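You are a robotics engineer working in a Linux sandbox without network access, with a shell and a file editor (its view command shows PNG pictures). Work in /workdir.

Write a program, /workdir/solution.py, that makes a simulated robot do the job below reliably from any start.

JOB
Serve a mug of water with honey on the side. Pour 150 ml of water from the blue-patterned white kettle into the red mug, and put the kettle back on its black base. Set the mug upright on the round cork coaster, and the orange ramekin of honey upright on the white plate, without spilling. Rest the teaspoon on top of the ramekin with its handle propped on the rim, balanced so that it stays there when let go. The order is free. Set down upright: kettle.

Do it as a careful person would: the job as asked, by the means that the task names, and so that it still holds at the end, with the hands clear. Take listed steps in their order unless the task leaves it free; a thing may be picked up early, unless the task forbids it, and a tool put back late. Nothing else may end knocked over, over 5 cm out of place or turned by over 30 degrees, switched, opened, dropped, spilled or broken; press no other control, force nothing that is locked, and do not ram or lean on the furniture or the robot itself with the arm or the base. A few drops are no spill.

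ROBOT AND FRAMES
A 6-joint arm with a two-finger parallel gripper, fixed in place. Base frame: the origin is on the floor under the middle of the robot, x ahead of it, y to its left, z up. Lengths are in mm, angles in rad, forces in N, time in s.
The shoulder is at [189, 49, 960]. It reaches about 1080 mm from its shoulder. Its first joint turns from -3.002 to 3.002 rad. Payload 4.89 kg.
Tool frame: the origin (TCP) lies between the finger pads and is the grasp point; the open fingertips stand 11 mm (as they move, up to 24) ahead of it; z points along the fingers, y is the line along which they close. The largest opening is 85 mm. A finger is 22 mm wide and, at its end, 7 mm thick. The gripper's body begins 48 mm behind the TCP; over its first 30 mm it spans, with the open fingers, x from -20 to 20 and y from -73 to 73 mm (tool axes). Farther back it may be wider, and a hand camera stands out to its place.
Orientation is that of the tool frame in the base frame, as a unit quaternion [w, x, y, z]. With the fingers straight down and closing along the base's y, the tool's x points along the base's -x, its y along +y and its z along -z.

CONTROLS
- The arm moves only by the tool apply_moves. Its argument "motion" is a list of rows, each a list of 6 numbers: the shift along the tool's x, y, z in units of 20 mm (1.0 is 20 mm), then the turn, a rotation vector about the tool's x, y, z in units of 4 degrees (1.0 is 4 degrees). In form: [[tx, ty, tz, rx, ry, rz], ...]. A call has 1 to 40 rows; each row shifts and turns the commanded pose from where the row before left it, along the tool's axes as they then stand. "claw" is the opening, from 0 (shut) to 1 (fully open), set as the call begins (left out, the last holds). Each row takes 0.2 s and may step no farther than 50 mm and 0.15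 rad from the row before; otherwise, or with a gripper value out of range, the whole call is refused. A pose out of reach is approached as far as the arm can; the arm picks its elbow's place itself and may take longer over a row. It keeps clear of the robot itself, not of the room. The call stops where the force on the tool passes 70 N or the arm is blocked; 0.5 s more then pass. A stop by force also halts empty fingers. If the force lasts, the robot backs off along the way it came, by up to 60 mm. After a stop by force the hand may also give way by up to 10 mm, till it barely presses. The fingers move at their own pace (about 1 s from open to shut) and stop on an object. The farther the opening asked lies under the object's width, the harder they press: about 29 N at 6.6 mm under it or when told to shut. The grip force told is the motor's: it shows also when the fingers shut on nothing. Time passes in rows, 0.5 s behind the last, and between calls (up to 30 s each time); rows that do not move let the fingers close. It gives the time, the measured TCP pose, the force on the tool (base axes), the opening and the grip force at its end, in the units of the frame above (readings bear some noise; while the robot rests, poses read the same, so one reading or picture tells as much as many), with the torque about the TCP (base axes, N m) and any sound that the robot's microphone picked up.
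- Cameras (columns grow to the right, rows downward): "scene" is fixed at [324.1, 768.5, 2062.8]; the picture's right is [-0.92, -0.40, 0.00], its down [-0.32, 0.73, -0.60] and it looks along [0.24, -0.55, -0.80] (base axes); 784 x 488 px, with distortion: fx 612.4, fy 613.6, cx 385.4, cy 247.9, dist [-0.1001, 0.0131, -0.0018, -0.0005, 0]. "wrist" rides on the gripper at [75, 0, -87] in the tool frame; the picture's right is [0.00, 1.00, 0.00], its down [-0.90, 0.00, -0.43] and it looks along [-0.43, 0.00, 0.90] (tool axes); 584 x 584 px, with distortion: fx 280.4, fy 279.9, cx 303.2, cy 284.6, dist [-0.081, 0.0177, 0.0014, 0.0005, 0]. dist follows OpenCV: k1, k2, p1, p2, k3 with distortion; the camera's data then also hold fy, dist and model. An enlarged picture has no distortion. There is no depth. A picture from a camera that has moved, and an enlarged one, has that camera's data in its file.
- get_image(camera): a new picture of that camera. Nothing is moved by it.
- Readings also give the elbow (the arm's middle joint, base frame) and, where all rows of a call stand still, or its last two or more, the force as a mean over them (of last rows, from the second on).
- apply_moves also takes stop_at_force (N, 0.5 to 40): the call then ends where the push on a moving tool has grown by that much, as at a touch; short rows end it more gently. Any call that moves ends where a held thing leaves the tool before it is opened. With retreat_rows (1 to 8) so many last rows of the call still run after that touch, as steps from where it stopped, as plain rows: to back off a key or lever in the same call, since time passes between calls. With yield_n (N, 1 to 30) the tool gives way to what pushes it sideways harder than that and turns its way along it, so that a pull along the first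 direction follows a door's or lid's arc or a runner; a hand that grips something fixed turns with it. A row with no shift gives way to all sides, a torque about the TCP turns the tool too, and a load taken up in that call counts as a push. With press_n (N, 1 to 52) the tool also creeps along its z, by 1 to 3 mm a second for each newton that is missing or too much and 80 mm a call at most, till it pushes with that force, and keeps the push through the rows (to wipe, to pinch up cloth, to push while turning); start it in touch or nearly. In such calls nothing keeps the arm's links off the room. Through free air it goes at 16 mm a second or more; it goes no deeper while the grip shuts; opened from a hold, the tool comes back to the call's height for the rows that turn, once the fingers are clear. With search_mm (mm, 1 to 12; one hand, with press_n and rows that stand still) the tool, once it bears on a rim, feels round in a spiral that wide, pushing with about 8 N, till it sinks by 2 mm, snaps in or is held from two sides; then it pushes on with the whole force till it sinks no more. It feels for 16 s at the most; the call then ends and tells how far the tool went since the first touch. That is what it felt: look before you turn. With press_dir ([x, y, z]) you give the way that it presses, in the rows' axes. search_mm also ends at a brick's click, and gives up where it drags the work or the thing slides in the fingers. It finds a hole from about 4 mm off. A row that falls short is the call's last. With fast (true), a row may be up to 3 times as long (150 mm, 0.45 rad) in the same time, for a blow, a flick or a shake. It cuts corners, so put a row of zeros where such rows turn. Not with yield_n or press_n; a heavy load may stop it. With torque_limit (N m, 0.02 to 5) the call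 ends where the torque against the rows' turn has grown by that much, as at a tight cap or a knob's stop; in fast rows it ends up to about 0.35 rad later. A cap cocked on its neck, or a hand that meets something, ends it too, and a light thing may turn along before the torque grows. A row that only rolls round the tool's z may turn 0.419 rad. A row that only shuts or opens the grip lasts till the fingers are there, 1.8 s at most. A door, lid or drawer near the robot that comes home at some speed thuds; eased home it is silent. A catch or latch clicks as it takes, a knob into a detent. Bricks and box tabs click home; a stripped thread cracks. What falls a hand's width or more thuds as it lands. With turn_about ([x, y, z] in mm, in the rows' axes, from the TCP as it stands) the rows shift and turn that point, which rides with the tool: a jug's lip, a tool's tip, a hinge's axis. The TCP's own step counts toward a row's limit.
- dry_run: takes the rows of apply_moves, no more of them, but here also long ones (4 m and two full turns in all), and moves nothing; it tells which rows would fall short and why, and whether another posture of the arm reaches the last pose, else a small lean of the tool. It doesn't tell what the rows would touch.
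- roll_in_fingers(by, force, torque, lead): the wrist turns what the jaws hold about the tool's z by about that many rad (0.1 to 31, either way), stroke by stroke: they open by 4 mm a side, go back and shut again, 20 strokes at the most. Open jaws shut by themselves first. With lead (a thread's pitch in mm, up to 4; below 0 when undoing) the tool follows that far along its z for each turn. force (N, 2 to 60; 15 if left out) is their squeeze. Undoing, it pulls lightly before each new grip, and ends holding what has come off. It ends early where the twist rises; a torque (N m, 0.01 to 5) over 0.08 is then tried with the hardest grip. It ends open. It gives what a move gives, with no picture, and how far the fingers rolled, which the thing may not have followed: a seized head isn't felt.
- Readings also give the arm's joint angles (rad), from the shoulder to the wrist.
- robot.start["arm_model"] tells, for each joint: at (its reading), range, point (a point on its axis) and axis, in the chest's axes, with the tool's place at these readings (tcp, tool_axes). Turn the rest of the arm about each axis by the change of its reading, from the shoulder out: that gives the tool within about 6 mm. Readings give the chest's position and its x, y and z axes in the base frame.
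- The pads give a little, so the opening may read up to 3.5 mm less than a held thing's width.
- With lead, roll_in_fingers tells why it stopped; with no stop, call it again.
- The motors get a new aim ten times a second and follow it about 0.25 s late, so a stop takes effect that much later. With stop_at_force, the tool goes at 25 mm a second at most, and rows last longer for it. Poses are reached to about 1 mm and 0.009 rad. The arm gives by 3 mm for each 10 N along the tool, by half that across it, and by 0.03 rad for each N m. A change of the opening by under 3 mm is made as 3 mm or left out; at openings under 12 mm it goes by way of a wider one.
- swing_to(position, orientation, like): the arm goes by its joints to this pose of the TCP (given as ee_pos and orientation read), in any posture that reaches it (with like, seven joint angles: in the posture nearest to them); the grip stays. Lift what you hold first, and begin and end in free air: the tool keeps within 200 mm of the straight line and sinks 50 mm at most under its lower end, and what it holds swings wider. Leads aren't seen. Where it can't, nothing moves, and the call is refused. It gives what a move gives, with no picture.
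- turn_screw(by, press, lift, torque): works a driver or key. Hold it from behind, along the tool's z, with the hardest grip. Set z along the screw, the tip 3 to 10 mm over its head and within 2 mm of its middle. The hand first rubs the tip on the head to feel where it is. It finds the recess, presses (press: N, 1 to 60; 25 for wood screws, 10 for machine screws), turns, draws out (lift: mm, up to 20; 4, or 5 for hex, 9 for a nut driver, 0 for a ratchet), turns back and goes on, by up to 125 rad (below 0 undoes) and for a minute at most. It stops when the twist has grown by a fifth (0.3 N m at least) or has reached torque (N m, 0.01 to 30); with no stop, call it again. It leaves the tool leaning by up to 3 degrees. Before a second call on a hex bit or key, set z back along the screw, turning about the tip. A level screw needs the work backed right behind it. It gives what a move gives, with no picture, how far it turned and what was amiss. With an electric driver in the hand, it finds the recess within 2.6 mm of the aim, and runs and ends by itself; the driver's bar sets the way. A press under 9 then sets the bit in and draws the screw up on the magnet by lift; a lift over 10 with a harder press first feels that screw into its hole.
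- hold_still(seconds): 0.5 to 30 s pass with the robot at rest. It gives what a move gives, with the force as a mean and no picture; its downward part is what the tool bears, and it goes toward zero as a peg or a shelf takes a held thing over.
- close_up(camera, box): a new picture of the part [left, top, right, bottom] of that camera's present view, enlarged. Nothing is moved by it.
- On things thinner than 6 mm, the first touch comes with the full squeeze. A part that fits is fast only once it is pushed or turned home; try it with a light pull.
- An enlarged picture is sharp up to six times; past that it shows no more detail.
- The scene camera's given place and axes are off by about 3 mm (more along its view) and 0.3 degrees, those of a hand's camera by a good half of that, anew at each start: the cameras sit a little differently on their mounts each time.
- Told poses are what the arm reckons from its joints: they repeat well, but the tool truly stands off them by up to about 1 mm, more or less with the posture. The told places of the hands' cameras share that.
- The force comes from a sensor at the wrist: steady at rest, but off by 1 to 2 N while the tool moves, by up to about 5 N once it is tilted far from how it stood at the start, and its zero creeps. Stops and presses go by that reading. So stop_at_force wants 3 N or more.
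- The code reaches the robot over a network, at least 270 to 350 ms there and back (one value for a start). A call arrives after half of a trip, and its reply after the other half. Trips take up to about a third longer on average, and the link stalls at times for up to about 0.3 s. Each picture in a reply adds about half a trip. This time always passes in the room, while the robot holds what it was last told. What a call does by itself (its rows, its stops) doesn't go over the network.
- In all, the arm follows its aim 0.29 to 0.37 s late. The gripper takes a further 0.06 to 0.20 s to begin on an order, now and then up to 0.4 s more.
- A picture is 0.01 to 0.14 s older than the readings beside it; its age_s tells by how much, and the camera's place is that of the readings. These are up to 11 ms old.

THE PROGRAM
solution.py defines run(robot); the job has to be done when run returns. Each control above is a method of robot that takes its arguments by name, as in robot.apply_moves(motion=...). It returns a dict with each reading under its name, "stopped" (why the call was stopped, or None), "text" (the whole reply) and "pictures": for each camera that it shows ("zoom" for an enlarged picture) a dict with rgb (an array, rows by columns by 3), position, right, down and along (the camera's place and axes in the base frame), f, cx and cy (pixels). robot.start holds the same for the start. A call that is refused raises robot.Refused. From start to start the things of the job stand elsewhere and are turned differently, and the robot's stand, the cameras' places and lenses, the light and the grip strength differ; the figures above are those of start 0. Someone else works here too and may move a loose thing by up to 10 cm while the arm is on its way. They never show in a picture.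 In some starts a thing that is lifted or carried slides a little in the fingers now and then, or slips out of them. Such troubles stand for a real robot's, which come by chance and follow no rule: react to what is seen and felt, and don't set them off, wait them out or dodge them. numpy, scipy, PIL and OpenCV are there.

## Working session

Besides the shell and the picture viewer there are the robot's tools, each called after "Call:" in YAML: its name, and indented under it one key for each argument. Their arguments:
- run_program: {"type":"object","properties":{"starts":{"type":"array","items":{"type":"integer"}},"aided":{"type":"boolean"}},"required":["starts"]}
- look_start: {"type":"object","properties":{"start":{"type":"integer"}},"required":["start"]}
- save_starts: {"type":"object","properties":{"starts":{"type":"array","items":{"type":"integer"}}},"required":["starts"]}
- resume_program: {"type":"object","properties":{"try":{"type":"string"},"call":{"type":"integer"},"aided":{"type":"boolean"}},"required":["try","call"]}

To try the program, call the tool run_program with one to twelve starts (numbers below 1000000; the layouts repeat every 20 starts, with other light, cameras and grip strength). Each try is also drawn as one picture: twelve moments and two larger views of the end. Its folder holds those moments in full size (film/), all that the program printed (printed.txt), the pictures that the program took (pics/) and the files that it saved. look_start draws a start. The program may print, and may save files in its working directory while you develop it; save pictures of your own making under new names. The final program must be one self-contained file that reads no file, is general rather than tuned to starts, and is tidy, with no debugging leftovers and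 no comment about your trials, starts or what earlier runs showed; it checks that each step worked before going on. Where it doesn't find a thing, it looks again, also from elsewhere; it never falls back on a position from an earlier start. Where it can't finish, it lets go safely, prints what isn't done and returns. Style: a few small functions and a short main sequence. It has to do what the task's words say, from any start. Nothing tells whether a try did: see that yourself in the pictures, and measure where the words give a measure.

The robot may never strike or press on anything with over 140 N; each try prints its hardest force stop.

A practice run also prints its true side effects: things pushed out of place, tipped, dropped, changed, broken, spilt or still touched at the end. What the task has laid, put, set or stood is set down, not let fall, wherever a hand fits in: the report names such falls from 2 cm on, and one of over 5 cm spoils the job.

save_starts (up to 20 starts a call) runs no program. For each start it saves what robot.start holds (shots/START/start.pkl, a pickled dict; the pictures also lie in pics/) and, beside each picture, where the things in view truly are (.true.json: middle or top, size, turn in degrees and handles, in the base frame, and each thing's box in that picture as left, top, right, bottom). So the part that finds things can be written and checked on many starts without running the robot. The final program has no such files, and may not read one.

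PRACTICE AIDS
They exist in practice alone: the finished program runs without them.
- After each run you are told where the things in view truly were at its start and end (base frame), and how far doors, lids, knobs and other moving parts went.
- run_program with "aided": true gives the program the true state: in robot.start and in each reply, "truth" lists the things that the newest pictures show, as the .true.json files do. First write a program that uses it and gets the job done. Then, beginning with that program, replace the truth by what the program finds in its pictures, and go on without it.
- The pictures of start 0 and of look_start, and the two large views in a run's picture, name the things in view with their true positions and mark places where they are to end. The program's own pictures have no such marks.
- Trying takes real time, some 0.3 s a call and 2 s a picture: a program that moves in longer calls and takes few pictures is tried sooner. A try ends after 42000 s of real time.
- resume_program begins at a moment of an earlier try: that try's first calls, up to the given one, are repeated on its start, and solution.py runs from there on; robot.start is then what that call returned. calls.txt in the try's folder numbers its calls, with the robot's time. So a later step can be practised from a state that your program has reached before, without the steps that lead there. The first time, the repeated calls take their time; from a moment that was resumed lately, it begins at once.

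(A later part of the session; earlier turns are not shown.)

Call:
run_program:
  starts: [207,219,212,215,204,216,202,205,214,218,203,213]
  aided: true

```text
start 207: the program ran to its end; ended at 922 s after 474 calls; force stops 0; side effects: none; picture: runs/022_start207/film.png
truly, at the start (base frame, mm): ceramic kettle middle [1099.0, -39.0, 1020.0], turned -143.0 degrees; mug middle [854.0, 228.0, 962.0], turned 104.0 degrees; cork coaster middle [673.0, 6.0, 918.0], turned -171.0 degrees; ramekin middle [547.0, -1.0, 936.0], turned 128.0 degrees; side plate middle [667.0, -334.0, 927.0], turned 52.0 degrees; teaspoon middle [449.0, -214.0, 919.0], turned 22.0 degrees
truly, at the end (base frame, mm): ceramic kettle middle [1106.0, -41.0, 1020.0], turned -130.0 degrees; mug middle [673.0, 23.0, 967.0], turned 89.0 degrees; cork coaster middle [673.0, 6.0, 918.0], turned -171.0 degrees; ramekin middle [669.0, -333.0, 941.0], turned 100.0 degrees; side plate middle [667.0, -334.0, 927.0], turned 52.0 degrees; teaspoon middle [671.0, -345.0, 965.0], turned 2.0 degrees; cake fork middle [502.0, 177.0, 919.0], turned -45.0 degrees
truly, parts that move: kettle lid turns from 0 (shut) to 82 (open) degrees: -0 at the start, -0 to -0 on the way, -0 at the end; sink light switch turns from 0 (shut) to 40 (open) degrees: 40 at the start, 40 to 40 on the way, 40 at the end; kettle switch turns from 0 (shut) to 14 (open) degrees: -0 at the start, -0 to -0 on the way, 0 at the end
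Done

start 219: the program ran to its end; ended at 850 s after 473 calls; force stops 0; side effects: none; picture: runs/022_start219/film.png
truly, at the start (base frame, mm): ceramic kettle middle [1099.0, 31.0, 1020.0], turned -143.0 degrees; mug middle [908.0, 285.0, 962.0], turned 134.0 degrees; cork coaster middle [566.0, 76.0, 918.0], turned -144.0 degrees; ramekin middle [847.0, 132.0, 936.0], turned -160.0 degrees; side plate middle [706.0, -58.0, 927.0], turned -105.0 degrees; teaspoon middle [464.0, -117.0, 919.0], turned 72.0 degrees
truly, at the end (base frame, mm): ceramic kettle middle [1103.0, 31.0, 1020.0], turned -133.0 degrees; mug middle [559.0, 90.0, 967.0], turned 121.0 degrees; cork coaster middle [566.0, 76.0, 918.0], turned -144.0 degrees; ramekin middle [708.0, -57.0, 941.0], turned -174.0 degrees; side plate middle [706.0, -58.0, 927.0], turned -105.0 degrees; teaspoon middle [717.0, -65.0, 965.0], turned 55.0 degrees; cake fork middle [502.0, 248.0, 919.0], turned -45.0 degrees
truly, parts that move: kettle lid turns from 0 (shut) to 82 (open) degrees: -0 at the start, -0 to -0 on the way, -0 at the end; sink light switch turns from 0 (shut) to 40 (open) degrees: 40 at the start, 40 to 40 on the way, 40 at the end; kettle switch turns from 0 (shut) to 14 (open) degrees: -0 at the start, -0 to -0 on the way, -0 at the end
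Trouble: the spoon is not in the hand
Trouble: the arm fell short: stopped in row 7: the held thing left the tool; the commanded pose is now the measured one
Done

start 212: the program ran to its end; ended at 820 s after 409 calls; force stops 0; side effects: none; picture: runs/022_start212/film.png
truly, at the start (base frame, mm): ceramic kettle middle [1099.0, -39.0, 1020.0], turned -143.0 degrees; mug middle [953.0, 268.0, 962.0], turned -76.0 degrees; cork coaster middle [557.0, 62.0, 918.0], turned -111.0 degrees; ramekin middle [819.0, -62.0, 936.0], turned -12.0 degrees; side plate middle [705.0, -398.0, 927.0], turned -90.0 degrees; teaspoon middle [479.0, -201.0, 919.0], turned 162.0 degrees; cake fork middle [502.0, 177.0, 919.0], turned -45.0 degrees
truly, at the end (base frame, mm): ceramic kettle middle [1100.0, -40.0, 1020.0], turned -134.0 degrees; mug middle [539.0, 55.0, 968.0], turned -150.0 degrees; cork coaster middle [557.0, 62.0, 918.0], turned -111.0 degrees; ramekin middle [706.0, -397.0, 941.0], turned -39.0 degrees; side plate middle [705.0, -398.0, 927.0], turned -90.0 degrees; teaspoon middle [696.0, -401.0, 965.0], turned -62.0 degrees; cake fork middle [502.0, 177.0, 919.0], turned -45.0 degrees
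truly, parts that move: kettle lid turns from 0 (shut) to 82 (open) degrees: -0 at the start, -0 to -0 on the way, -0 at the end; faucet spout turns from -35 (shut) to 70 (open) degrees: 0 at the start, 0 to 0 on the way, 0 at the end; sink light switch turns from 0 (shut) to 40 (open) degrees: 40 at the start, 40 to 40 on the way, 40 at the end
Trouble: the mug has moved
Done

start 215: the program ran to its end; ended at 931 s after 502 calls; force stops 0; side effects: none; picture: runs/022_start215/film.png
truly, at the start (base frame, mm): ceramic kettle middle [1099.0, 31.0, 1020.0], turned -143.0 degrees; mug middle [762.0, 460.0, 962.0], turned 123.0 degrees; cork coaster middle [647.0, 257.0, 918.0], turned 145.0 degrees; ramekin middle [708.0, -46.0, 936.0], turned 64.0 degrees; side plate middle [793.0, -267.0, 927.0], turned 146.0 degrees; teaspoon middle [593.0, -181.0, 919.0], turned -26.0 degrees; cake fork middle [502.0, 248.0, 919.0], turned -45.0 degrees
truly, at the end (base frame, mm): ceramic kettle middle [1104.0, 34.0, 1020.0], turned -129.0 degrees; mug middle [639.0, 275.0, 968.0], turned 118.0 degrees; cork coaster middle [647.0, 257.0, 918.0], turned 145.0 degrees; ramekin middle [792.0, -268.0, 941.0], turned 46.0 degrees; side plate middle [793.0, -267.0, 927.0], turned 146.0 degrees; teaspoon middle [783.0, -263.0, 965.0], turned -110.0 degrees; cake fork middle [502.0, 248.0, 919.0], turned -45.0 degrees
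truly, parts that move: kettle lid turns from 0 (shut) to 82 (open) degrees: -0 at the start, -0 to -0 on the way, -0 at the end; kettle switch turns from 0 (shut) to 14 (open) degrees: -0 at the start, -0 to -0 on the way, -0 at the end; sink light switch turns from 0 (shut) to 40 (open) degrees: 40 at the start, 40 to 40 on the way, 40 at the end
Trouble: the arm fell short: stopped in row 8: the held thing left the tool; the commanded pose is now the measured one
Done

start 204: the program ran to its end; ended at 872 s after 451 calls; force stops 0; side effects: none; picture: runs/022_start204/film.png
truly, at the start (base frame, mm): ceramic kettle middle [1099.0, -39.0, 1020.0], turned -143.0 degrees; mug middle [754.0, 113.0, 962.0], turned 64.0 degrees; cork coaster middle [579.0, 148.0, 918.0], turned -46.0 degrees; ramekin middle [800.0, -96.0, 936.0], turned 78.0 degrees; side plate middle [757.0, -323.0, 927.0], turned -17.0 degrees; teaspoon middle [503.0, -149.0, 919.0], turned -150.0 degrees; cake fork middle [502.0, 177.0, 919.0], turned -45.0 degrees
truly, at the end (base frame, mm): ceramic kettle middle [1099.0, -40.0, 1020.0], turned -133.0 degrees; mug middle [584.0, 164.0, 968.0], turned 79.0 degrees; cork coaster middle [579.0, 148.0, 918.0], turned -46.0 degrees; ramekin middle [753.0, -327.0, 941.0], turned 57.0 degrees; side plate middle [757.0, -323.0, 927.0], turned -17.0 degrees; teaspoon middle [746.0, -334.0, 965.0], turned -55.0 degrees; cake fork middle [502.0, 177.0, 919.0], turned -45.0 degrees
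truly, parts that move: kettle lid turns from 0 (shut) to 82 (open) degrees: -0 at the start, -0 to -0 on the way, -0 at the end; sink light switch turns from 0 (shut) to 40 (open) degrees: 40 at the start, 40 to 40 on the way, 40 at the end; kettle switch turns from 0 (shut) to 14 (open) degrees: -0 at the start, -0 to -0 on the way, -0 at the end; pan drawer slides from 0 (shut) to 450 (open) mm: 0 at the start, 0 to 0 on the way, 0 at the end
Done

start 216: the program ran to its end; ended at 763 s after 421 calls; force stops 0; side effects: none; picture: runs/022_start216/film.png
truly, at the start (base frame, mm): ceramic kettle middle [1099.0, -39.0, 1020.0], turned -143.0 degrees; mug middle [867.0, 172.0, 962.0], turned 90.0 degrees; cork coaster middle [675.0, 197.0, 918.0], turned -39.0 degrees; ramekin middle [739.0, 81.0, 936.0], turned -18.0 degrees; side plate middle [776.0, -363.0, 927.0], turned -39.0 degrees; teaspoon middle [570.0, -202.0, 919.0], turned 60.0 degrees; cake fork middle [502.0, 177.0, 919.0], turned -45.0 degrees
truly, at the end (base frame, mm): ceramic kettle middle [1102.0, -40.0, 1020.0], turned -133.0 degrees; mug middle [669.0, 213.0, 967.0], turned 103.0 degrees; cork coaster middle [675.0, 197.0, 918.0], turned -39.0 degrees; ramekin middle [774.0, -361.0, 941.0], turned -25.0 degrees; side plate middle [776.0, -363.0, 927.0], turned -39.0 degrees; teaspoon middle [783.0, -354.0, 965.0], turned 123.0 degrees; cake fork middle [502.0, 177.0, 919.0], turned -45.0 degrees
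truly, parts that move: kettle lid turns from 0 (shut) to 82 (open) degrees: -0 at the start, -0 to -0 on the way, -0 at the end; sink light switch turns from 0 (shut) to 40 (open) degrees: 40 at the start, 40 to 40 on the way, 40 at the end; kettle switch turns from 0 (shut) to 14 (open) degrees: -0 at the start, -0 to -0 on the way, -0 at the end
Trouble: the spoon has moved
Done

start 202: the program ran to its end; ended at 831 s after 443 calls; force stops 0; side effects: none; picture: runs/022_start202/film.png
truly, at the start (base frame, mm): ceramic kettle middle [1064.0, -4.0, 1020.0], turned -143.0 degrees; mug middle [739.0, 342.0, 962.0], turned 26.0 degrees; cork coaster middle [542.0, 3.0, 918.0], turned 44.0 degrees; ramekin middle [713.0, 144.0, 936.0], turned -50.0 degrees; side plate middle [698.0, -387.0, 927.0], turned 38.0 degrees; teaspoon middle [680.0, -206.0, 919.0], turned -61.0 degrees; faucet spout middle [393.0, -687.0, 1248.0], turned to 0.0 degrees (shut -35.0, open 70.0)
truly, at the end (base frame, mm): ceramic kettle middle [1066.0, -5.0, 1020.0], turned -142.0 degrees; mug middle [560.0, 5.0, 968.0], turned 0.0 degrees; cork coaster middle [542.0, 3.0, 918.0], turned 44.0 degrees; ramekin middle [697.0, -385.0, 941.0], turned -41.0 degrees; side plate middle [698.0, -387.0, 927.0], turned 38.0 degrees; teaspoon middle [691.0, -386.0, 962.0], turned 119.0 degrees; cake fork middle [467.0, 212.0, 919.0], turned -45.0 degrees
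truly, parts that move: faucet spout turns from -35 (shut) to 70 (open) degrees: 0 at the start, 0 to 0 on the way, 0 at the end; sink light switch turns from 0 (shut) to 40 (open) degrees: 40 at the start, 40 to 40 on the way, 40 at the end; kettle lid turns from 0 (shut) to 82 (open) degrees: -0 at the start, -0 to -0 on the way, -0 at the end; kettle switch turns from 0 (shut) to 14 (open) degrees: -0 at the start, -0 to -0 on the way, -0 at the end
Trouble: the arm fell short: stopped in row 9: the held thing left the tool; the commanded pose is now the measured one
Done

start 205: the program ran to its end; ended at 924 s after 505 calls; force stops 0; side effects: none; picture: runs/022_start205/film.png
truly, at the start (base frame, mm): ceramic kettle middle [1099.0, -39.0, 1020.0], turned -143.0 degrees; mug middle [780.0, 183.0, 962.0], turned 54.0 degrees; cork coaster middle [602.0, 26.0, 918.0], turned -145.0 degrees; ramekin middle [783.0, -131.0, 936.0], turned -86.0 degrees; side plate middle [659.0, -335.0, 927.0], turned 56.0 degrees; teaspoon middle [571.0, -143.0, 919.0], turned 60.0 degrees; cake fork middle [502.0, 177.0, 919.0], turned -45.0 degrees
truly, at the end (base frame, mm): ceramic kettle middle [1104.0, -43.0, 1020.0], turned -133.0 degrees; mug middle [615.0, 37.0, 968.0], turned 46.0 degrees; cork coaster middle [602.0, 26.0, 918.0], turned -145.0 degrees; ramekin middle [658.0, -336.0, 941.0], turned -107.0 degrees; side plate middle [659.0, -335.0, 927.0], turned 56.0 degrees; teaspoon middle [669.0, -331.0, 965.0], turned 121.0 degrees; cake fork middle [502.0, 177.0, 919.0], turned -45.0 degrees
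truly, parts that move: kettle lid turns from 0 (shut) to 82 (open) degrees: -0 at the start, -0 to -0 on the way, -0 at the end; sink light switch turns from 0 (shut) to 40 (open) degrees: 40 at the start, 40 to 40 on the way, 40 at the end; kettle switch turns from 0 (shut) to 14 (open) degrees: -0 at the start, -0 to -0 on the way, 0 at the end
Trouble: the mug has moved
Done

start 214: the program ran to its end; ended at 854 s after 464 calls; force stops 0; side effects: none; picture: runs/022_start214/film.png
truly, at the start (base frame, mm): ceramic kettle middle [1099.0, 31.0, 1020.0], turned -143.0 degrees; mug middle [944.0, 334.0, 962.0], turned -175.0 degrees; cork coaster middle [689.0, 130.0, 918.0], turned -160.0 degrees; ramekin middle [835.0, 73.0, 936.0], turned 6.0 degrees; side plate middle [728.0, -334.0, 927.0], turned -122.0 degrees; teaspoon middle [586.0, -67.0, 919.0], turned -77.0 degrees
truly, at the end (base frame, mm): ceramic kettle middle [1095.0, 32.0, 1020.0], turned -128.0 degrees; mug middle [672.0, 131.0, 968.0], turned 175.0 degrees; cork coaster middle [689.0, 130.0, 918.0], turned -160.0 degrees; ramekin middle [728.0, -340.0, 941.0], turned 4.0 degrees; side plate middle [728.0, -334.0, 927.0], turned -122.0 degrees; teaspoon middle [721.0, -346.0, 965.0], turned -57.0 degrees; cake fork middle [502.0, 248.0, 919.0], turned -45.0 degrees
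truly, parts that move: kettle lid turns from 0 (shut) to 82 (open) degrees: -0 at the start, -0 to -0 on the way, -0 at the end; sink light switch turns from 0 (shut) to 40 (open) degrees: 40 at the start, 40 to 40 on the way, 40 at the end; faucet spout turns from -35 (shut) to 70 (open) degrees: 0 at the start, 0 to 0 on the way, 0 at the end; kettle switch turns from 0 (shut) to 14 (open) degrees: -0 at the start, -0 to -0 on the way, 0 at the end
Done

start 218: the program ran to its end; ended at 756 s after 386 calls; force stops 0; side effects: none; picture: runs/022_start218/film.png
truly, at the start (base frame, mm): ceramic kettle middle [1064.0, -75.0, 1020.0], turned -143.0 degrees; mug middle [887.0, 260.0, 962.0], turned 176.0 degrees; cork coaster middle [528.0, 52.0, 918.0], turned -56.0 degrees; ramekin middle [613.0, -249.0, 936.0], turned -147.0 degrees; side plate middle [738.0, -346.0, 927.0], turned -37.0 degrees; teaspoon middle [473.0, -339.0, 919.0], turned 68.0 degrees
truly, at the end (base frame, mm): ceramic kettle middle [1061.0, -75.0, 1020.0], turned -143.0 degrees; mug middle [510.0, 53.0, 967.0], turned 169.0 degrees; cork coaster middle [528.0, 52.0, 918.0], turned -56.0 degrees; ramekin middle [736.0, -347.0, 941.0], turned -147.0 degrees; side plate middle [738.0, -346.0, 927.0], turned -37.0 degrees; teaspoon middle [744.0, -342.0, 965.0], turned 123.0 degrees; cake fork middle [467.0, 142.0, 919.0], turned -45.0 degrees
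truly, parts that move: kettle lid turns from 0 (shut) to 82 (open) degrees: -0 at the start, -0 to -0 on the way, -0 at the end; kettle switch turns from 0 (shut) to 14 (open) degrees: -0 at the start, -0 to -0 on the way, 0 at the end; sink light switch turns from 0 (shut) to 40 (open) degrees: 40 at the start, 40 to 40 on the way, 40 at the end; faucet spout turns from -35 (shut) to 70 (open) degrees: 0 at the start, 0 to 0 on the way, 0 at the end
Done

start 203: the program ran to its end; ended at 816 s after 437 calls; force stops 0; side effects: none; picture: runs/022_start203/film.png
truly, at the start (base frame, mm): ceramic kettle middle [1028.0, 31.0, 1020.0], turned -143.0 degrees; mug middle [748.0, 219.0, 962.0], turned 59.0 degrees; cork coaster middle [501.0, 190.0, 918.0], turned -30.0 degrees; ramekin middle [822.0, -69.0, 936.0], turned -131.0 degrees; side plate middle [609.0, -276.0, 927.0], turned 149.0 degrees; teaspoon middle [467.0, -14.0, 919.0], turned -81.0 degrees; cake fork middle [431.0, 248.0, 919.0], turned -45.0 degrees
truly, at the end (base frame, mm): ceramic kettle middle [1033.0, 31.0, 1020.0], turned -134.0 degrees; mug middle [507.0, 203.0, 967.0], turned 69.0 degrees; cork coaster middle [501.0, 190.0, 918.0], turned -30.0 degrees; ramekin middle [608.0, -274.0, 941.0], turned 178.0 degrees; side plate middle [609.0, -276.0, 927.0], turned 149.0 degrees; teaspoon middle [595.0, -271.0, 965.0], turned -117.0 degrees; cake fork middle [431.0, 248.0, 919.0], turned -45.0 degrees
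truly, parts that move: kettle lid turns from 0 (shut) to 82 (open) degrees: -0 at the start, -0 to -0 on the way, -0 at the end; sink light switch turns from 0 (shut) to 40 (open) degrees: 40 at the start, 40 to 40 on the way, 40 at the end; kettle switch turns from 0 (shut) to 14 (open) degrees: -0 at the start, -0 to -0 on the way, 0 at the end
Done

start 213: the program ran to its end; ended at 744 s after 389 calls; force stops 0; side effects: none; picture: runs/022_start213/film.png
truly, at the start (base frame, mm): ceramic kettle middle [1028.0, -39.0, 1020.0], turned -143.0 degrees; mug middle [742.0, 124.0, 962.0], turned -152.0 degrees; cork coaster middle [595.0, 16.0, 918.0], turned 21.0 degrees; ramekin middle [754.0, -93.0, 936.0], turned -75.0 degrees; side plate middle [721.0, -339.0, 927.0], turned 141.0 degrees; teaspoon middle [441.0, -223.0, 919.0], turned 0.0 degrees; cake fork middle [431.0, 177.0, 919.0], turned -45.0 degrees
truly, at the end (base frame, mm): ceramic kettle middle [1032.0, -42.0, 1020.0], turned -143.0 degrees; mug middle [577.0, 13.0, 968.0], turned -166.0 degrees; cork coaster middle [595.0, 16.0, 918.0], turned 21.0 degrees; ramekin middle [719.0, -336.0, 941.0], turned -98.0 degrees; side plate middle [721.0, -339.0, 927.0], turned 141.0 degrees; teaspoon middle [721.0, -348.0, 965.0], turned 3.0 degrees; cake fork middle [431.0, 177.0, 919.0], turned -45.0 degrees
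truly, parts that move: kettle lid turns from 0 (shut) to 82 (open) degrees: -0 at the start, -0 to -0 on the way, -0 at the end; sink light switch turns from 0 (shut) to 40 (open) degrees: 40 at the start, 40 to 40 on the way, 40 at the end
Done
```

```bash
cd /workdir; ls runs | tail -30; grep -E "WATER|BRIM|SCALE|Trouble" runs/022_*/log.txt | cut -c1-220
```

```text
019_start12
019_start16
019_start19
019_start2
019_start7
020_start1
020_start10
020_start11
020_start120
020_start123
020_start13
020_start15
020_start17
020_start4
020_start6
020_start8
020_start9
021_start0
022_start202
022_start203
022_start204
022_start205
022_start207
022_start212
022_start213
022_start214
022_start215
022_start216
022_start218
022_start219
runs/022_start202/log.txt: 30  59.6 WATER 0.0 view 58.1
runs/022_start202/log.txt: 76 148.5 BRIM 74.14
runs/022_start202/log.txt:104 203.5 WATER 57.1 view 57.8
runs/022_start202/log.txt:150 290.6 BRIM 78.28
runs/022_start202/log.txt:184 353.2 WATER 124.4 view 57.9
runs/022_start202/log.txt:230 447.1 BRIM 79.59
runs/022_start202/log.txt:258 500.8 WATER 159.6 view 58.0
runs/022_start202/log.txt:261 503.0 WATER 159.6 view 57.9
runs/022_start202/log.txt:264 505.2 WATER 159.6 view 58.0
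runs/022_start202/log.txt:306 590.8 BRIM 80.32
runs/022_start202/log.txt:332 643.0 WATER 179.3 view 57.8
runs/022_start202/log.txt:356 689.3 SCALE hand 57.9 sd 12.7
runs/022_start202/log.txt:374 725.5 SCALE mug 508.7 sd 22.1
runs/022_start202/log.txt:413 780.8 Trouble: the arm fell short: stopped in row 9: the held thing left the tool; the commanded pose is now the measured one
runs/022_start203/log.txt: 49  90.1 SCALE hand -44.2 sd 24.7
runs/022_start203/log.txt: 67 124.6 SCALE mug 257.8 sd 28.4
runs/022_start203/log.txt: 76 139.1 WATER 0.0 view 58.2
runs/022_start203/log.txt:114 216.3 BRIM 67.64
runs/022_start203/log.txt:138 264.0 WATER 0.0 view 57.9
runs/022_start203/log.txt:180 347.5 BRIM 71.34
runs/022_start203/log.txt:206 398.3 WATER 118.2 view 57.8
runs/022_start203/log.txt:246 477.7 BRIM 72.76
runs/022_start203/log.txt:274 532.0 WATER 142.0 view 57.7
runs/022_start203/log.txt:277 534.9 WATER 142.0 view 57.9
runs/022_start203/log.txt:280 536.9 WATER 142.0 view 58.1
runs/022_start203/log.txt:322 620.2 BRIM 73.46
runs/022_start203/log.txt:350 673.8 WATER 167.9 view 58.2
runs/022_start203/log.txt:374 716.3 SCALE hand -43.9 sd 34.8
runs/022_start203/log.txt:392 750.9 SCALE mug 436.0 sd 23.9
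runs/022_start204/log.txt: 49  90.8 SCALE hand -20.2 sd 21.6
runs/022_start204/log.txt: 67 126.8 SCALE mug 298.0 sd 21.0
runs/022_start204/log.txt: 76 142.0 WATER 0.0 view 57.9
runs/022_start204/log.txt:126 239.8 BRIM 74.16
runs/022_start204/log.txt:152 291.3 WATER 0.0 view 57.8
runs/022_start204/log.txt:192 375.3 BRIM 77.25
runs/022_start204/log.txt:218 426.3 WATER 119.2 view 58.0
runs/022_start204/log.txt:262 516.8 BRIM 78.95
runs/022_start204/log.txt:292 573.0 WATER 163.7 view 58.0
runs/022_start204/log.txt:295 575.3 WATER 163.7 view 57.7
runs/022_start204/log.txt:298 577.6 WATER 162.7 view 58.0
runs/022_start204/log.txt:340 664.7 BRIM 79.53
runs/022_start204/log.txt:368 719.5 WATER 179.3 view 57.8
runs/022_start204/log.txt:392 763.8 SCALE hand 21.3 sd 18.8
runs/022_start204/log.txt:410 799.8 SCALE mug 487.9 sd 12.8
runs/022_start205/log.txt: 31  55.8 Trouble: the mug has moved
runs/022_start205/log.txt: 59 104.2 SCALE hand -17.0 sd 25.4
runs/022_start205/log.txt: 77 139.8 SCALE mug 280.4 sd 20.1
runs/022_start205/log.txt: 86 153.8 WATER 0.0 view 58.0
runs/022_start205/log.txt:142 255.9 BRIM 73.15
runs/022_start205/log.txt:174 313.2 WATER 0.0 view 57.9
runs/022_start205/log.txt:218 398.1 BRIM 75.53
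runs/022_start205/log.txt:244 449.9 WATER 95.4 view 57.8
runs/022_start205/log.txt:308 567.2 BRIM 78.07
runs/022_start205/log.txt:340 628.6 WATER 150.3 view 57.9
runs/022_start205/log.txt:343 630.8 WATER 149.2 view 57.9
runs/022_start205/log.txt:346 633.1 WATER 150.3 view 57.7
runs/022_start205/log.txt:390 720.9 BRIM 78.76
runs/022_start205/log.txt:418 774.8 WATER 167.9 view 57.8
runs/022_start205/log.txt:442 821.3 SCALE hand -67.4 sd 24.3
runs/022_start205/log.txt:460 857.3 SCALE mug 402.6 sd 25.5
runs/022_start207/log.txt: 49  94.7 SCALE hand -10.3 sd 16.2
runs/022_start207/log.txt: 67 131.0 SCALE mug 273.9 sd 17.6
runs/022_start207/log.txt: 76 145.3 WATER 0.0 view 57.9
runs/022_start207/log.txt:130 252.8 BRIM 70.97
runs/022_start207/log.txt:158 306.8 WATER 0.0 view 57.9
runs/022_start207/log.txt:204 398.1 BRIM 74.05
runs/022_start207/log.txt:234 457.6 WATER 125.4 view 58.1
runs/022_start207/log.txt:278 547.0 BRIM 75.11
runs/022_start207/log.txt:310 607.3 WATER 144.1 view 58.1
runs/022_start207/log.txt:313 609.7 WATER 145.1 view 57.9
runs/022_start207/log.txt:316 612.2 WATER 145.1 view 57.9
runs/022_start207/log.txt:366 715.5 BRIM 75.73
runs/022_start207/log.txt:392 769.3 WATER 166.8 view 57.9
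runs/022_start207/log.txt:416 817.9 SCALE hand -50.3 sd 15.7
runs/022_start207/log.txt:434 854.2 SCALE mug 414.0 sd 21.2
runs/022_start212/log.txt: 31  63.5 Trouble: the mug has moved
runs/022_start212/log.txt: 59 118.3 SCALE hand 1.0 sd 45.7
runs/022_start212/log.txt: 77 156.3 SCALE mug 323.1 sd 38.3
runs/022_start212/log.txt: 86 171.8 WATER 0.0 view 58.0
runs/022_start212/log.txt:137 274.1 BRIM 70.24
runs/022_start212/log.txt:169 336.2 WATER 61.3 view 57.8
runs/022_start212/log.txt:222 443.3 BRIM 74.37
runs/022_start212/log.txt:250 501.5 WATER 146.1 view 57.7
runs/022_start212/log.txt:253 504.0 WATER 146.1 view 57.6
runs/022_start212/log.txt:256 506.6 WATER 147.2 view 58.0
runs/022_start212/log.txt:303 604.8 BRIM 75.04
runs/022_start212/log.txt:331 661.9 WATER 160.6 view 57.8
runs/022_start212/log.txt:355 709.6 SCALE hand -68.0 sd 33.5
runs/022_start212/log.txt:373 747.3 SCALE mug 424.6 sd 27.9
runs/022_start213/log.txt: 49  92.4 SCALE hand 18.6 sd 27.8
runs/022_start213/log.txt: 67 127.8 SCALE mug 313.3 sd 19.5
runs/022_start213/log.txt: 76 142.6 WATER 0.0 view 57.8
runs/022_start213/log.txt:129 243.8 BRIM 71.92
runs/022_start213/log.txt:155 297.7 WATER 0.0 view 58.1
runs/022_start213/log.txt:202 393.3 BRIM 77.35
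runs/022_start213/log.txt:236 453.6 WATER 212.4 view 58.0
runs/022_start213/log.txt:239 455.7 WATER 211.3 view 57.8
runs/022_start213/log.txt:242 457.8 WATER 212.4 view 57.9
runs/022_start213/log.txt:283 540.9 BRIM 77.91
runs/022_start213/log.txt:311 596.4 WATER 227.9 view 58.1
runs/022_start213/log.txt:335 640.7 SCALE hand -8.9 sd 24.8
runs/022_start213/log.txt:353 676.0 SCALE mug 506.1 sd 26.9
runs/022_start214/log.txt: 49  94.3 SCALE hand -118.8 sd 25.5
runs/022_start214/log.txt: 67 129.1 SCALE mug 170.7 sd 16.9
runs/022_start214/log.txt: 76 143.8 WATER 0.0 view 57.9
runs/022_start214/log.txt:122 231.1 BRIM 71.11
runs/022_start214/log.txt:156 289.5 WATER 46.8 view 57.7
runs/022_start214/log.txt:198 371.8 BRIM 75.63
runs/022_start214/log.txt:226 424.8 WATER 134.8 view 57.9
runs/022_start214/log.txt:266 507.0 BRIM 76.30
runs/022_start214/log.txt:297 561.7 WATER 160.6 view 57.9
runs/022_start214/log.txt:300 563.8 WATER 160.6 view 57.7
runs/022_start214/log.txt:303 565.9 WATER 160.6 view 57.8
runs/022_start214/log.txt:343 650.5 BRIM 77.12
runs/022_start214/log.txt:377 709.8 WATER 177.2 view 57.7
runs/022_start214/log.txt:401 752.3 SCALE hand -76.9 sd 17.2
runs/022_start214/log.txt:419 787.1 SCALE mug 374.9 sd 26.2
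runs/022_start215/log.txt: 49  91.6 SCALE hand -22.4 sd 21.7
runs/022_start215/log.txt: 67 126.8 SCALE mug 301.0 sd 21.0
runs/022_start215/log.txt: 76 140.0 WATER 0.0 view 58.1
runs/022_start215/log.txt:128 241.2 BRIM 70.62
runs/022_start215/log.txt:160 299.4 WATER 0.0 view 57.8
runs/022_start215/log.txt:208 394.1 BRIM 73.30
runs/022_start215/log.txt:242 459.4 WATER 121.3 view 57.9
runs/022_start215/log.txt:288 548.7 BRIM 74.87
runs/022_start215/log.txt:322 611.7 WATER 163.7 view 57.6
runs/022_start215/log.txt:325 613.8 WATER 162.7 view 57.8
runs/022_start215/log.txt:328 616.0 WATER 162.7 view 57.9
runs/022_start215/log.txt:370 702.8 BRIM 75.51
runs/022_start215/log.txt:396 754.0 WATER 184.4 view 57.9
runs/022_start215/log.txt:420 796.8 SCALE hand -32.8 sd 18.3
runs/022_start215/log.txt:438 832.0 SCALE mug 469.6 sd 26.0
runs/022_start215/log.txt:470 880.1 Trouble: the arm fell short: stopped in row 8: the held thing left the tool; the commanded pose is now the measured one
runs/022_start216/log.txt: 49  94.6 SCALE hand 20.4 sd 22.6
runs/022_start216/log.txt: 67 129.8 SCALE mug 281.7 sd 28.4
runs/022_start216/log.txt: 76 144.5 WATER 0.0 view 57.9
runs/022_start216/log.txt:130 245.1 BRIM 74.08
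runs/022_start216/log.txt:162 301.2 WATER 83.0 view 57.7
runs/022_start216/log.txt:208 392.1 BRIM 77.31
runs/022_start216/log.txt:236 444.9 WATER 147.2 view 58.1
runs/022_start216/log.txt:239 447.1 WATER 147.2 view 57.9
runs/022_start216/log.txt:242 449.4 WATER 147.2 view 58.0
runs/022_start216/log.txt:292 546.7 BRIM 78.49
runs/022_start216/log.txt:322 603.1 WATER 171.0 view 58.0
runs/022_start216/log.txt:346 646.2 SCALE hand 17.9 sd 22.3
runs/022_start216/log.txt:364 681.4 SCALE mug 484.8 sd 38.5
runs/022_start216/log.txt:389 712.2 Trouble: the spoon has moved
runs/022_start218/log.txt: 49  98.9 SCALE hand 95.4 sd 14.1
runs/022_start218/log.txt: 67 135.1 SCALE mug 382.3 sd 24.6
runs/022_start218/log.txt: 76 151.7 WATER 0.0 view 57.8
runs/022_start218/log.txt:130 256.1 BRIM 75.19
runs/022_start218/log.txt:154 306.1 WATER 93.4 view 57.8
runs/022_start218/log.txt:200 401.3 BRIM 78.07
runs/022_start218/log.txt:226 453.1 WATER 150.3 view 57.9
runs/022_start218/log.txt:229 455.4 WATER 151.3 view 58.1
runs/022_start218/log.txt:232 457.8 WATER 150.3 view 57.8
runs/022_start218/log.txt:278 550.7 BRIM 78.98
runs/022_start218/log.txt:304 604.1 WATER 164.8 view 58.1
runs/022_start218/log.txt:328 650.9 SCALE hand 33.6 sd 23.2
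runs/022_start218/log.txt:346 687.1 SCALE mug 486.3 sd 17.7
runs/022_start219/log.txt: 49  94.2 SCALE hand 63.2 sd 13.5
runs/022_start219/log.txt: 67 130.7 SCALE mug 354.1 sd 15.5
runs/022_start219/log.txt: 76 145.4 WATER 0.0 view 57.9
runs/022_start219/log.txt:138 261.8 BRIM 76.39
runs/022_start219/log.txt:168 318.9 WATER 107.8 view 57.5
runs/022_start219/log.txt:210 403.9 BRIM 78.25
runs/022_start219/log.txt:236 457.0 WATER 146.1 view 57.8
runs/022_start219/log.txt:239 459.4 WATER 146.1 view 57.8
runs/022_start219/log.txt:242 461.8 WATER 146.1 view 57.9
runs/022_start219/log.txt:290 562.0 BRIM 79.41
runs/022_start219/log.txt:318 617.7 WATER 166.8 view 57.8
runs/022_start219/log.txt:342 663.8 SCALE hand -14.3 sd 18.5
runs/022_start219/log.txt:360 700.2 SCALE mug 442.7 sd 13.3
runs/022_start219/log.txt:420 769.0 Trouble: the spoon is not in the hand
runs/022_start219/log.txt:445 801.1 Trouble: the arm fell short: stopped in row 7: the held thing left the tool; the commanded pose is now the measured one
```

```bash
cd /workdir; wc -l src/*; cat src/h_pour.py src/z_main.py
```

```text
  100 src/a_geometry.py
  134 src/b_vision.py
   39 src/c_spoon.py
  106 src/d_kettle_vision.py
  166 src/e_arm.py
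  104 src/f_find.py
  132 src/g_carry.py
  208 src/h_pour.py
   63 src/z_main.py
 1052 total


# ---------------------------------------------------------------- the kettle
# It hangs from its handle like a pendulum, so the fingers stay level, and the camera tells how it sits in them.

PAST_KETTLE = np.array([-0.534, 0.413, 0.738])      # a line of sight of the hand's camera that stays free
POUR_HEADINGS = (105, 90, 120, 75, 135, 60, 45)
FOOT, MIDDLE = (0, 0, 0), (0, 0, 90)
CARRY_TILT = 20
ML_PER_DEGREE = 21.6    # what tilting lets out, once the water is at the spout's lip


def turn_wrist(arm, level):
    """Take the posture for a level hand, or that for a hand that points down."""
    if (arm.joints[4] < 0) != level:
        down = arm.solve(HUB, arm.zero)
        flipped = np.r_[down[:3], down[3] - np.pi / 2, -0.5, 0.8]
        arm.travel([[arm.links(down if level else flipped)[0]]])
        arm.swing(flipped if level else down)


def level_hand(heading, roll, dip=0):
    """A hand that comes from the left of a kettle with this heading of its spout."""
    return spin("z", heading) @ spin("x", dip) @ spin("y", roll) @ spin("x", 90) @ spin("z", 180)


def heading_of(hand):
    return bearing(hand[:, 2]) + 90


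def pitch_of(kettle):
    return bearing([kettle[2, 2], -kettle[2, 0]])


def holding(arm, point, place, heading, tilt):
    """The hand's pose that tilts the kettle so far, with one of its points at a place.

    Near upright, the kettle swings aside like a door; the fingers then dip or rise to bring it back.
    """
    up = arm.in_hand[:3, 2]
    dip = np.clip(-np.degrees(up[2] + 0.3 * arm.in_hand[2, 0]), -9, 9) * ramp(tilt, 45, 20)
    hand = level_hand(heading, bearing([-up[1], up[0]]) + tilt, dip)
    return shift(*(place - put(hand @ arm.in_hand, point))) @ hand


def track(arm):
    """Look how the kettle sits in the hand, for it swings and turns in the fingers."""
    view, pivot = arm.look(), inv(arm.in_hand)[:3, 3]
    for swings in ((0, 8, -8), (18, -18, 30, -30)):
        guesses = [nudged(arm.pose @ arm.in_hand, pivot, (0, 0, 0, swing, tilt, swing))
                   for tilt, swing in product((0, -12, 12, -24, 24), swings)]
        kettle = best_kettle(view, guesses, pivot, (2, 2, 4, 6, 8, 6))
        if kettle is not None and arm.gripping:
            kettle = sharpened(view, kettle, pivot) if pitch_of(kettle) > 50 else kettle
            arm.in_hand = inv(arm.pose) @ kettle
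            return kettle
    raise Trouble("the kettle is not in the hand")


def way_to_lift(kettle, askew):
    """The hand's poses before the handle, astride it, with the kettle off its base, and above that.

    A hand that is askew also dips at first, so that the kettle hangs straight once it has swung into line.
    """
    grip, level = (kettle @ shift(-122, 0, 116) @ level_hand(askew, 55, dip) @ shift(0, 0, -6)
                   for dip in (0.45 * askew, 0))
    return [grip @ shift(0, 0, -90), grip, raised(grip, 22), raised(level, 45)]


def take_kettle(arm):
    """Lift the kettle with one finger through its handle, as square to it as the arm's reach allows."""
    find_kettle(arm)
    turn_wrist(arm, level=True)
    before = arm.things["kettle"]
    way = arm.travel((way_to_lift(before, askew) for askew in range(0, 20, 2)),
                     touching="kettle", gap=OPEN["kettle"][0])
    kettle = best_kettle(arm.look(), [before])
    if kettle is None or apart(kettle, before) > 25:
        raise Trouble("the kettle has moved")
    kettle = standing(kettle)
    _, grip, *lift = kettle @ inv(before) @ way
    arm.things.update(kettle=kettle, base=raised(kettle, -SEAT["base"]))
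    arm.held, arm.in_hand = "kettle", inv(grip) @ kettle
    arm.move(grip @ shift(0, 0, -45))
    arm.move(grip, touch=8)
    if arm.stopped:
        raise Trouble("the fingers did not get astride the kettle's handle")
    arm.grip(0)
    arm.move(*lift, speed=20, turn=6)
    away = put(track(arm), MIDDLE) + (-130, 0, 30)
    arm.move(holding(arm, MIDDLE, away, heading_of(grip) + 15, CARRY_TILT), speed=70, turn=15)
    track(arm)


def peek(arm, name, headings, tilt, height):
    """Look past the held kettle whether a thing is still in its place, and follow it if it is not."""
    def hand_for(heading):
        hand = holding(arm, FOOT, np.zeros(3), heading, tilt)
        ray, top = hand[:3, :3] @ PAST_KETTLE, put(before, (0, 0, SIZE[name][1]))
        return shift(*(top + ray * height / ray[2] - put(hand, CAMERA))) @ hand

    for _ in range(3):
        before = arm.things[name]
        arm.travel(([hand_for(heading)] for heading in headings), speed=90, turn=15)
        track(arm)
        now = spot(arm.look(), name, before, 130)
        if now is None or apart(now, before) < 10:
            return now is not None
        arm.things[name] = shift(*(now - before)[:3, 3]) @ before
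    return False


def pouring(arm, heading, tilt):
    """The hand's pose for the tilted kettle, with its spout as low over the mug as its body allows."""
    height = 93 + np.interp(tilt, [20, 45, 55, 62, 70, 75], [190, 135, 80, 32, 16, 12])
    place = arm.things["mug"][:3, 3] + put(spin("z", heading), (-17, 0, height))
    return holding(arm, SPOUT, place, heading, tilt)


def tilt_over_mug(arm):
    """Bring the spout over the mug and tilt till the water is nearly at its lip; the spout's heading."""
    if not peek(arm, "mug", POUR_HEADINGS, CARRY_TILT, 225):
        raise Trouble("the mug is not in its place")
    start, *_ = arm.travel(([pouring(arm, heading, tilt) for tilt in (CARRY_TILT, 45, 62, 80, 105)]
                            for heading in POUR_HEADINGS), touching="mug", speed=90, turn=15)
    heading, dry = heading_of(start), arm.brim - 3
    for _ in range(20):
        tilt = pitch_of(track(arm))
        if tilt > dry - 2:
            break
        arm.move(pouring(arm, heading, min(tilt + (18 if tilt < 35 else 9), dry)), speed=70, turn=15)
    mug, seen = best_circle(arm.look("scene"), "mug", arm.things["mug"][:3, 3], 110, 1.5)
    if seen > 0.5 and apart(mug, arm.things["mug"]) > 28:
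        raise Trouble("the mug has moved")
    return heading


def pour(arm, water):
    """Tilt on by what is missing in the mug; or, if no water is seen in it, till the kettle is felt to lose some.

    The scale's zero jumps with every move, so only the loss of weight at rest is of use.
    """
    heading, lost = tilt_over_mug(arm), 0
    aim = arm.brim + (WANTED_ML - water) / ML_PER_DEGREE if water else 100
    for _ in range(12):
        arm.move(pouring(arm, heading, min(arm.brim + 3.2, aim)), speed=70, turn=15)
        load = arm.weigh(0.5)
        tilt = pitch_of(track(arm))
        lost = max(0, lost + load - arm.weigh(1))
        arm.brim = max(arm.brim, tilt)
        if tilt > aim - 0.2 or (lost > 14 and not water):
            break
    arm.weigh(5)
    arm.brim = pitch_of(track(arm))


def right_kettle(arm):
    """Tilt the kettle back around its middle, a little higher than it is, till it is seen to be upright."""
    kettle = arm.pose @ arm.in_hand
    middle = put(kettle, MIDDLE) + (0, 0, 20)
    for _ in range(9):
        if pitch_of(kettle) < 3:
            return
        arm.move(holding(arm, MIDDLE, middle, heading_of(arm.pose), max(-2, pitch_of(kettle) - 25)), speed=90, turn=20)
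        kettle = track(arm)


def return_kettle(arm):
    right_kettle(arm)
    turn = bearing(arm.things["kettle"][:, 0])
    peek(arm, "base", turn + np.array([50, 65, 35, 80]), 0, 215)
    home = put(arm.things["base"], (0, 0, SEAT["base"]))
    over, _ = arm.travel(([holding(arm, FOOT, home + (0, 0, rise), turn + askew, 0) for rise in (40, 0)]
                          for askew in range(0, 25, 4)), speed=80, turn=12)
    track(arm)
    for _ in range(5):
        arm.move(holding(arm, FOOT, home + (0, 0, 20), heading_of(over), 0), speed=40, turn=10)
        kettle = track(arm)
        if norm(kettle[:2, 3] - home[:2]) < 2.5 and abs(pitch_of(kettle)) < 1.5:
            break
    set_down(arm, shift(*(home - kettle[:3, 3])) @ arm.pose, force=10)
    kettle = best_kettle(arm.look(), [standing(kettle)])
    if kettle is None or tilt_of(kettle) > 2.5 or norm(kettle[:3, 3] - home) > 8:
        raise Trouble("the kettle does not stand on its base")
    turn_wrist(arm, level=False)


def measure(arm):
    """Look into the mug from the side; how many ml it holds, or 0 if too few to see."""
    mug = arm.things["mug"]
    view = look_at(arm, "mug", mug, slant=32).enlarged(put(mug, (0, 0, 70)), 65)
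    mug = spot(view, "mug", mug, 8)
    if mug is None:
        raise Trouble("the mug has moved")
    return water_in(view, mug)


def serve_water(arm):
    """Pour a little, look at the level in the mug, and make up for what is missing."""
    bring_mug(arm)
    for _ in range(6):
        water = measure(arm)
        if water > WANTED_ML - 10:
            return
        take_kettle(arm)
        pour(arm, water)
        return_kettle(arm)
    raise Trouble("the mug does not fill")


# ---------------------------------------------------------------- the job

def let_go(arm):
    """Put back whatever is in the hand, and draw the hand away."""
    if arm.held == "kettle" and arm.gripping:
        return_kettle(arm)
    elif arm.held and arm.gripping:
        down = arm.things[arm.held] @ inv(arm.in_hand)
        arm.travel([[raised(down, CARRY_HEIGHT[arm.held])]], speed=120)
        set_down(arm, down)
    elif arm.held:
        arm.things[arm.held] = shift(*(arm.pose @ arm.in_hand)[:2, 3], COUNTER)
        release(arm)
    turn_wrist(arm, level=False)


def put_down_here(arm):
    set_down(arm, raised(arm.pose, COUNTER - (arm.pose @ arm.in_hand)[2, 3]), force=10)


def works(arm, step, *names):
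    try:
        step(arm, *names)
    except (Trouble, arm.robot.Refused) as trouble:
        print(f"Trouble: {trouble}")
        return False
    return True


def attempt(arm, step, *names):
    """Do a step, freeing the hand and starting anew if it goes wrong; whether it got done."""
    for _ in range(4):
        if works(arm, step, *names):
            return True
        if not any(works(arm, let_go) for _ in range(3)) and arm.held and not works(arm, put_down_here):
            break
    return False


def survey(arm):
    view = View(arm.robot.start["pictures"]["scene"])
    arm.things = {name: scene_guess(view, name) for name in ("mug", "ramekin", "coaster", "plate")}
    find_kettle(arm)
    find(arm, "mug")


def withdraw(arm):
    arm.travel([[HUB]])


def run(robot):
    arm = Arm(robot)
    if not attempt(arm, survey):
        print("Not done: the whole job")
        return
    attempt(arm, serve, "ramekin", "plate")
    done = {"water in the mug, kettle on its base": not arm.held and attempt(arm, serve_water)}
    for name, support in (("mug", "coaster"), ("ramekin", "plate"), ("spoon", "ramekin")):
        done[f"{name} on the {support}"] = not arm.held and attempt(arm, serve, name, support)
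    attempt(arm, withdraw)
    print("Done" if all(done.values()) else "Not done: " + "; ".join(part for part in done if not done[part]))
```

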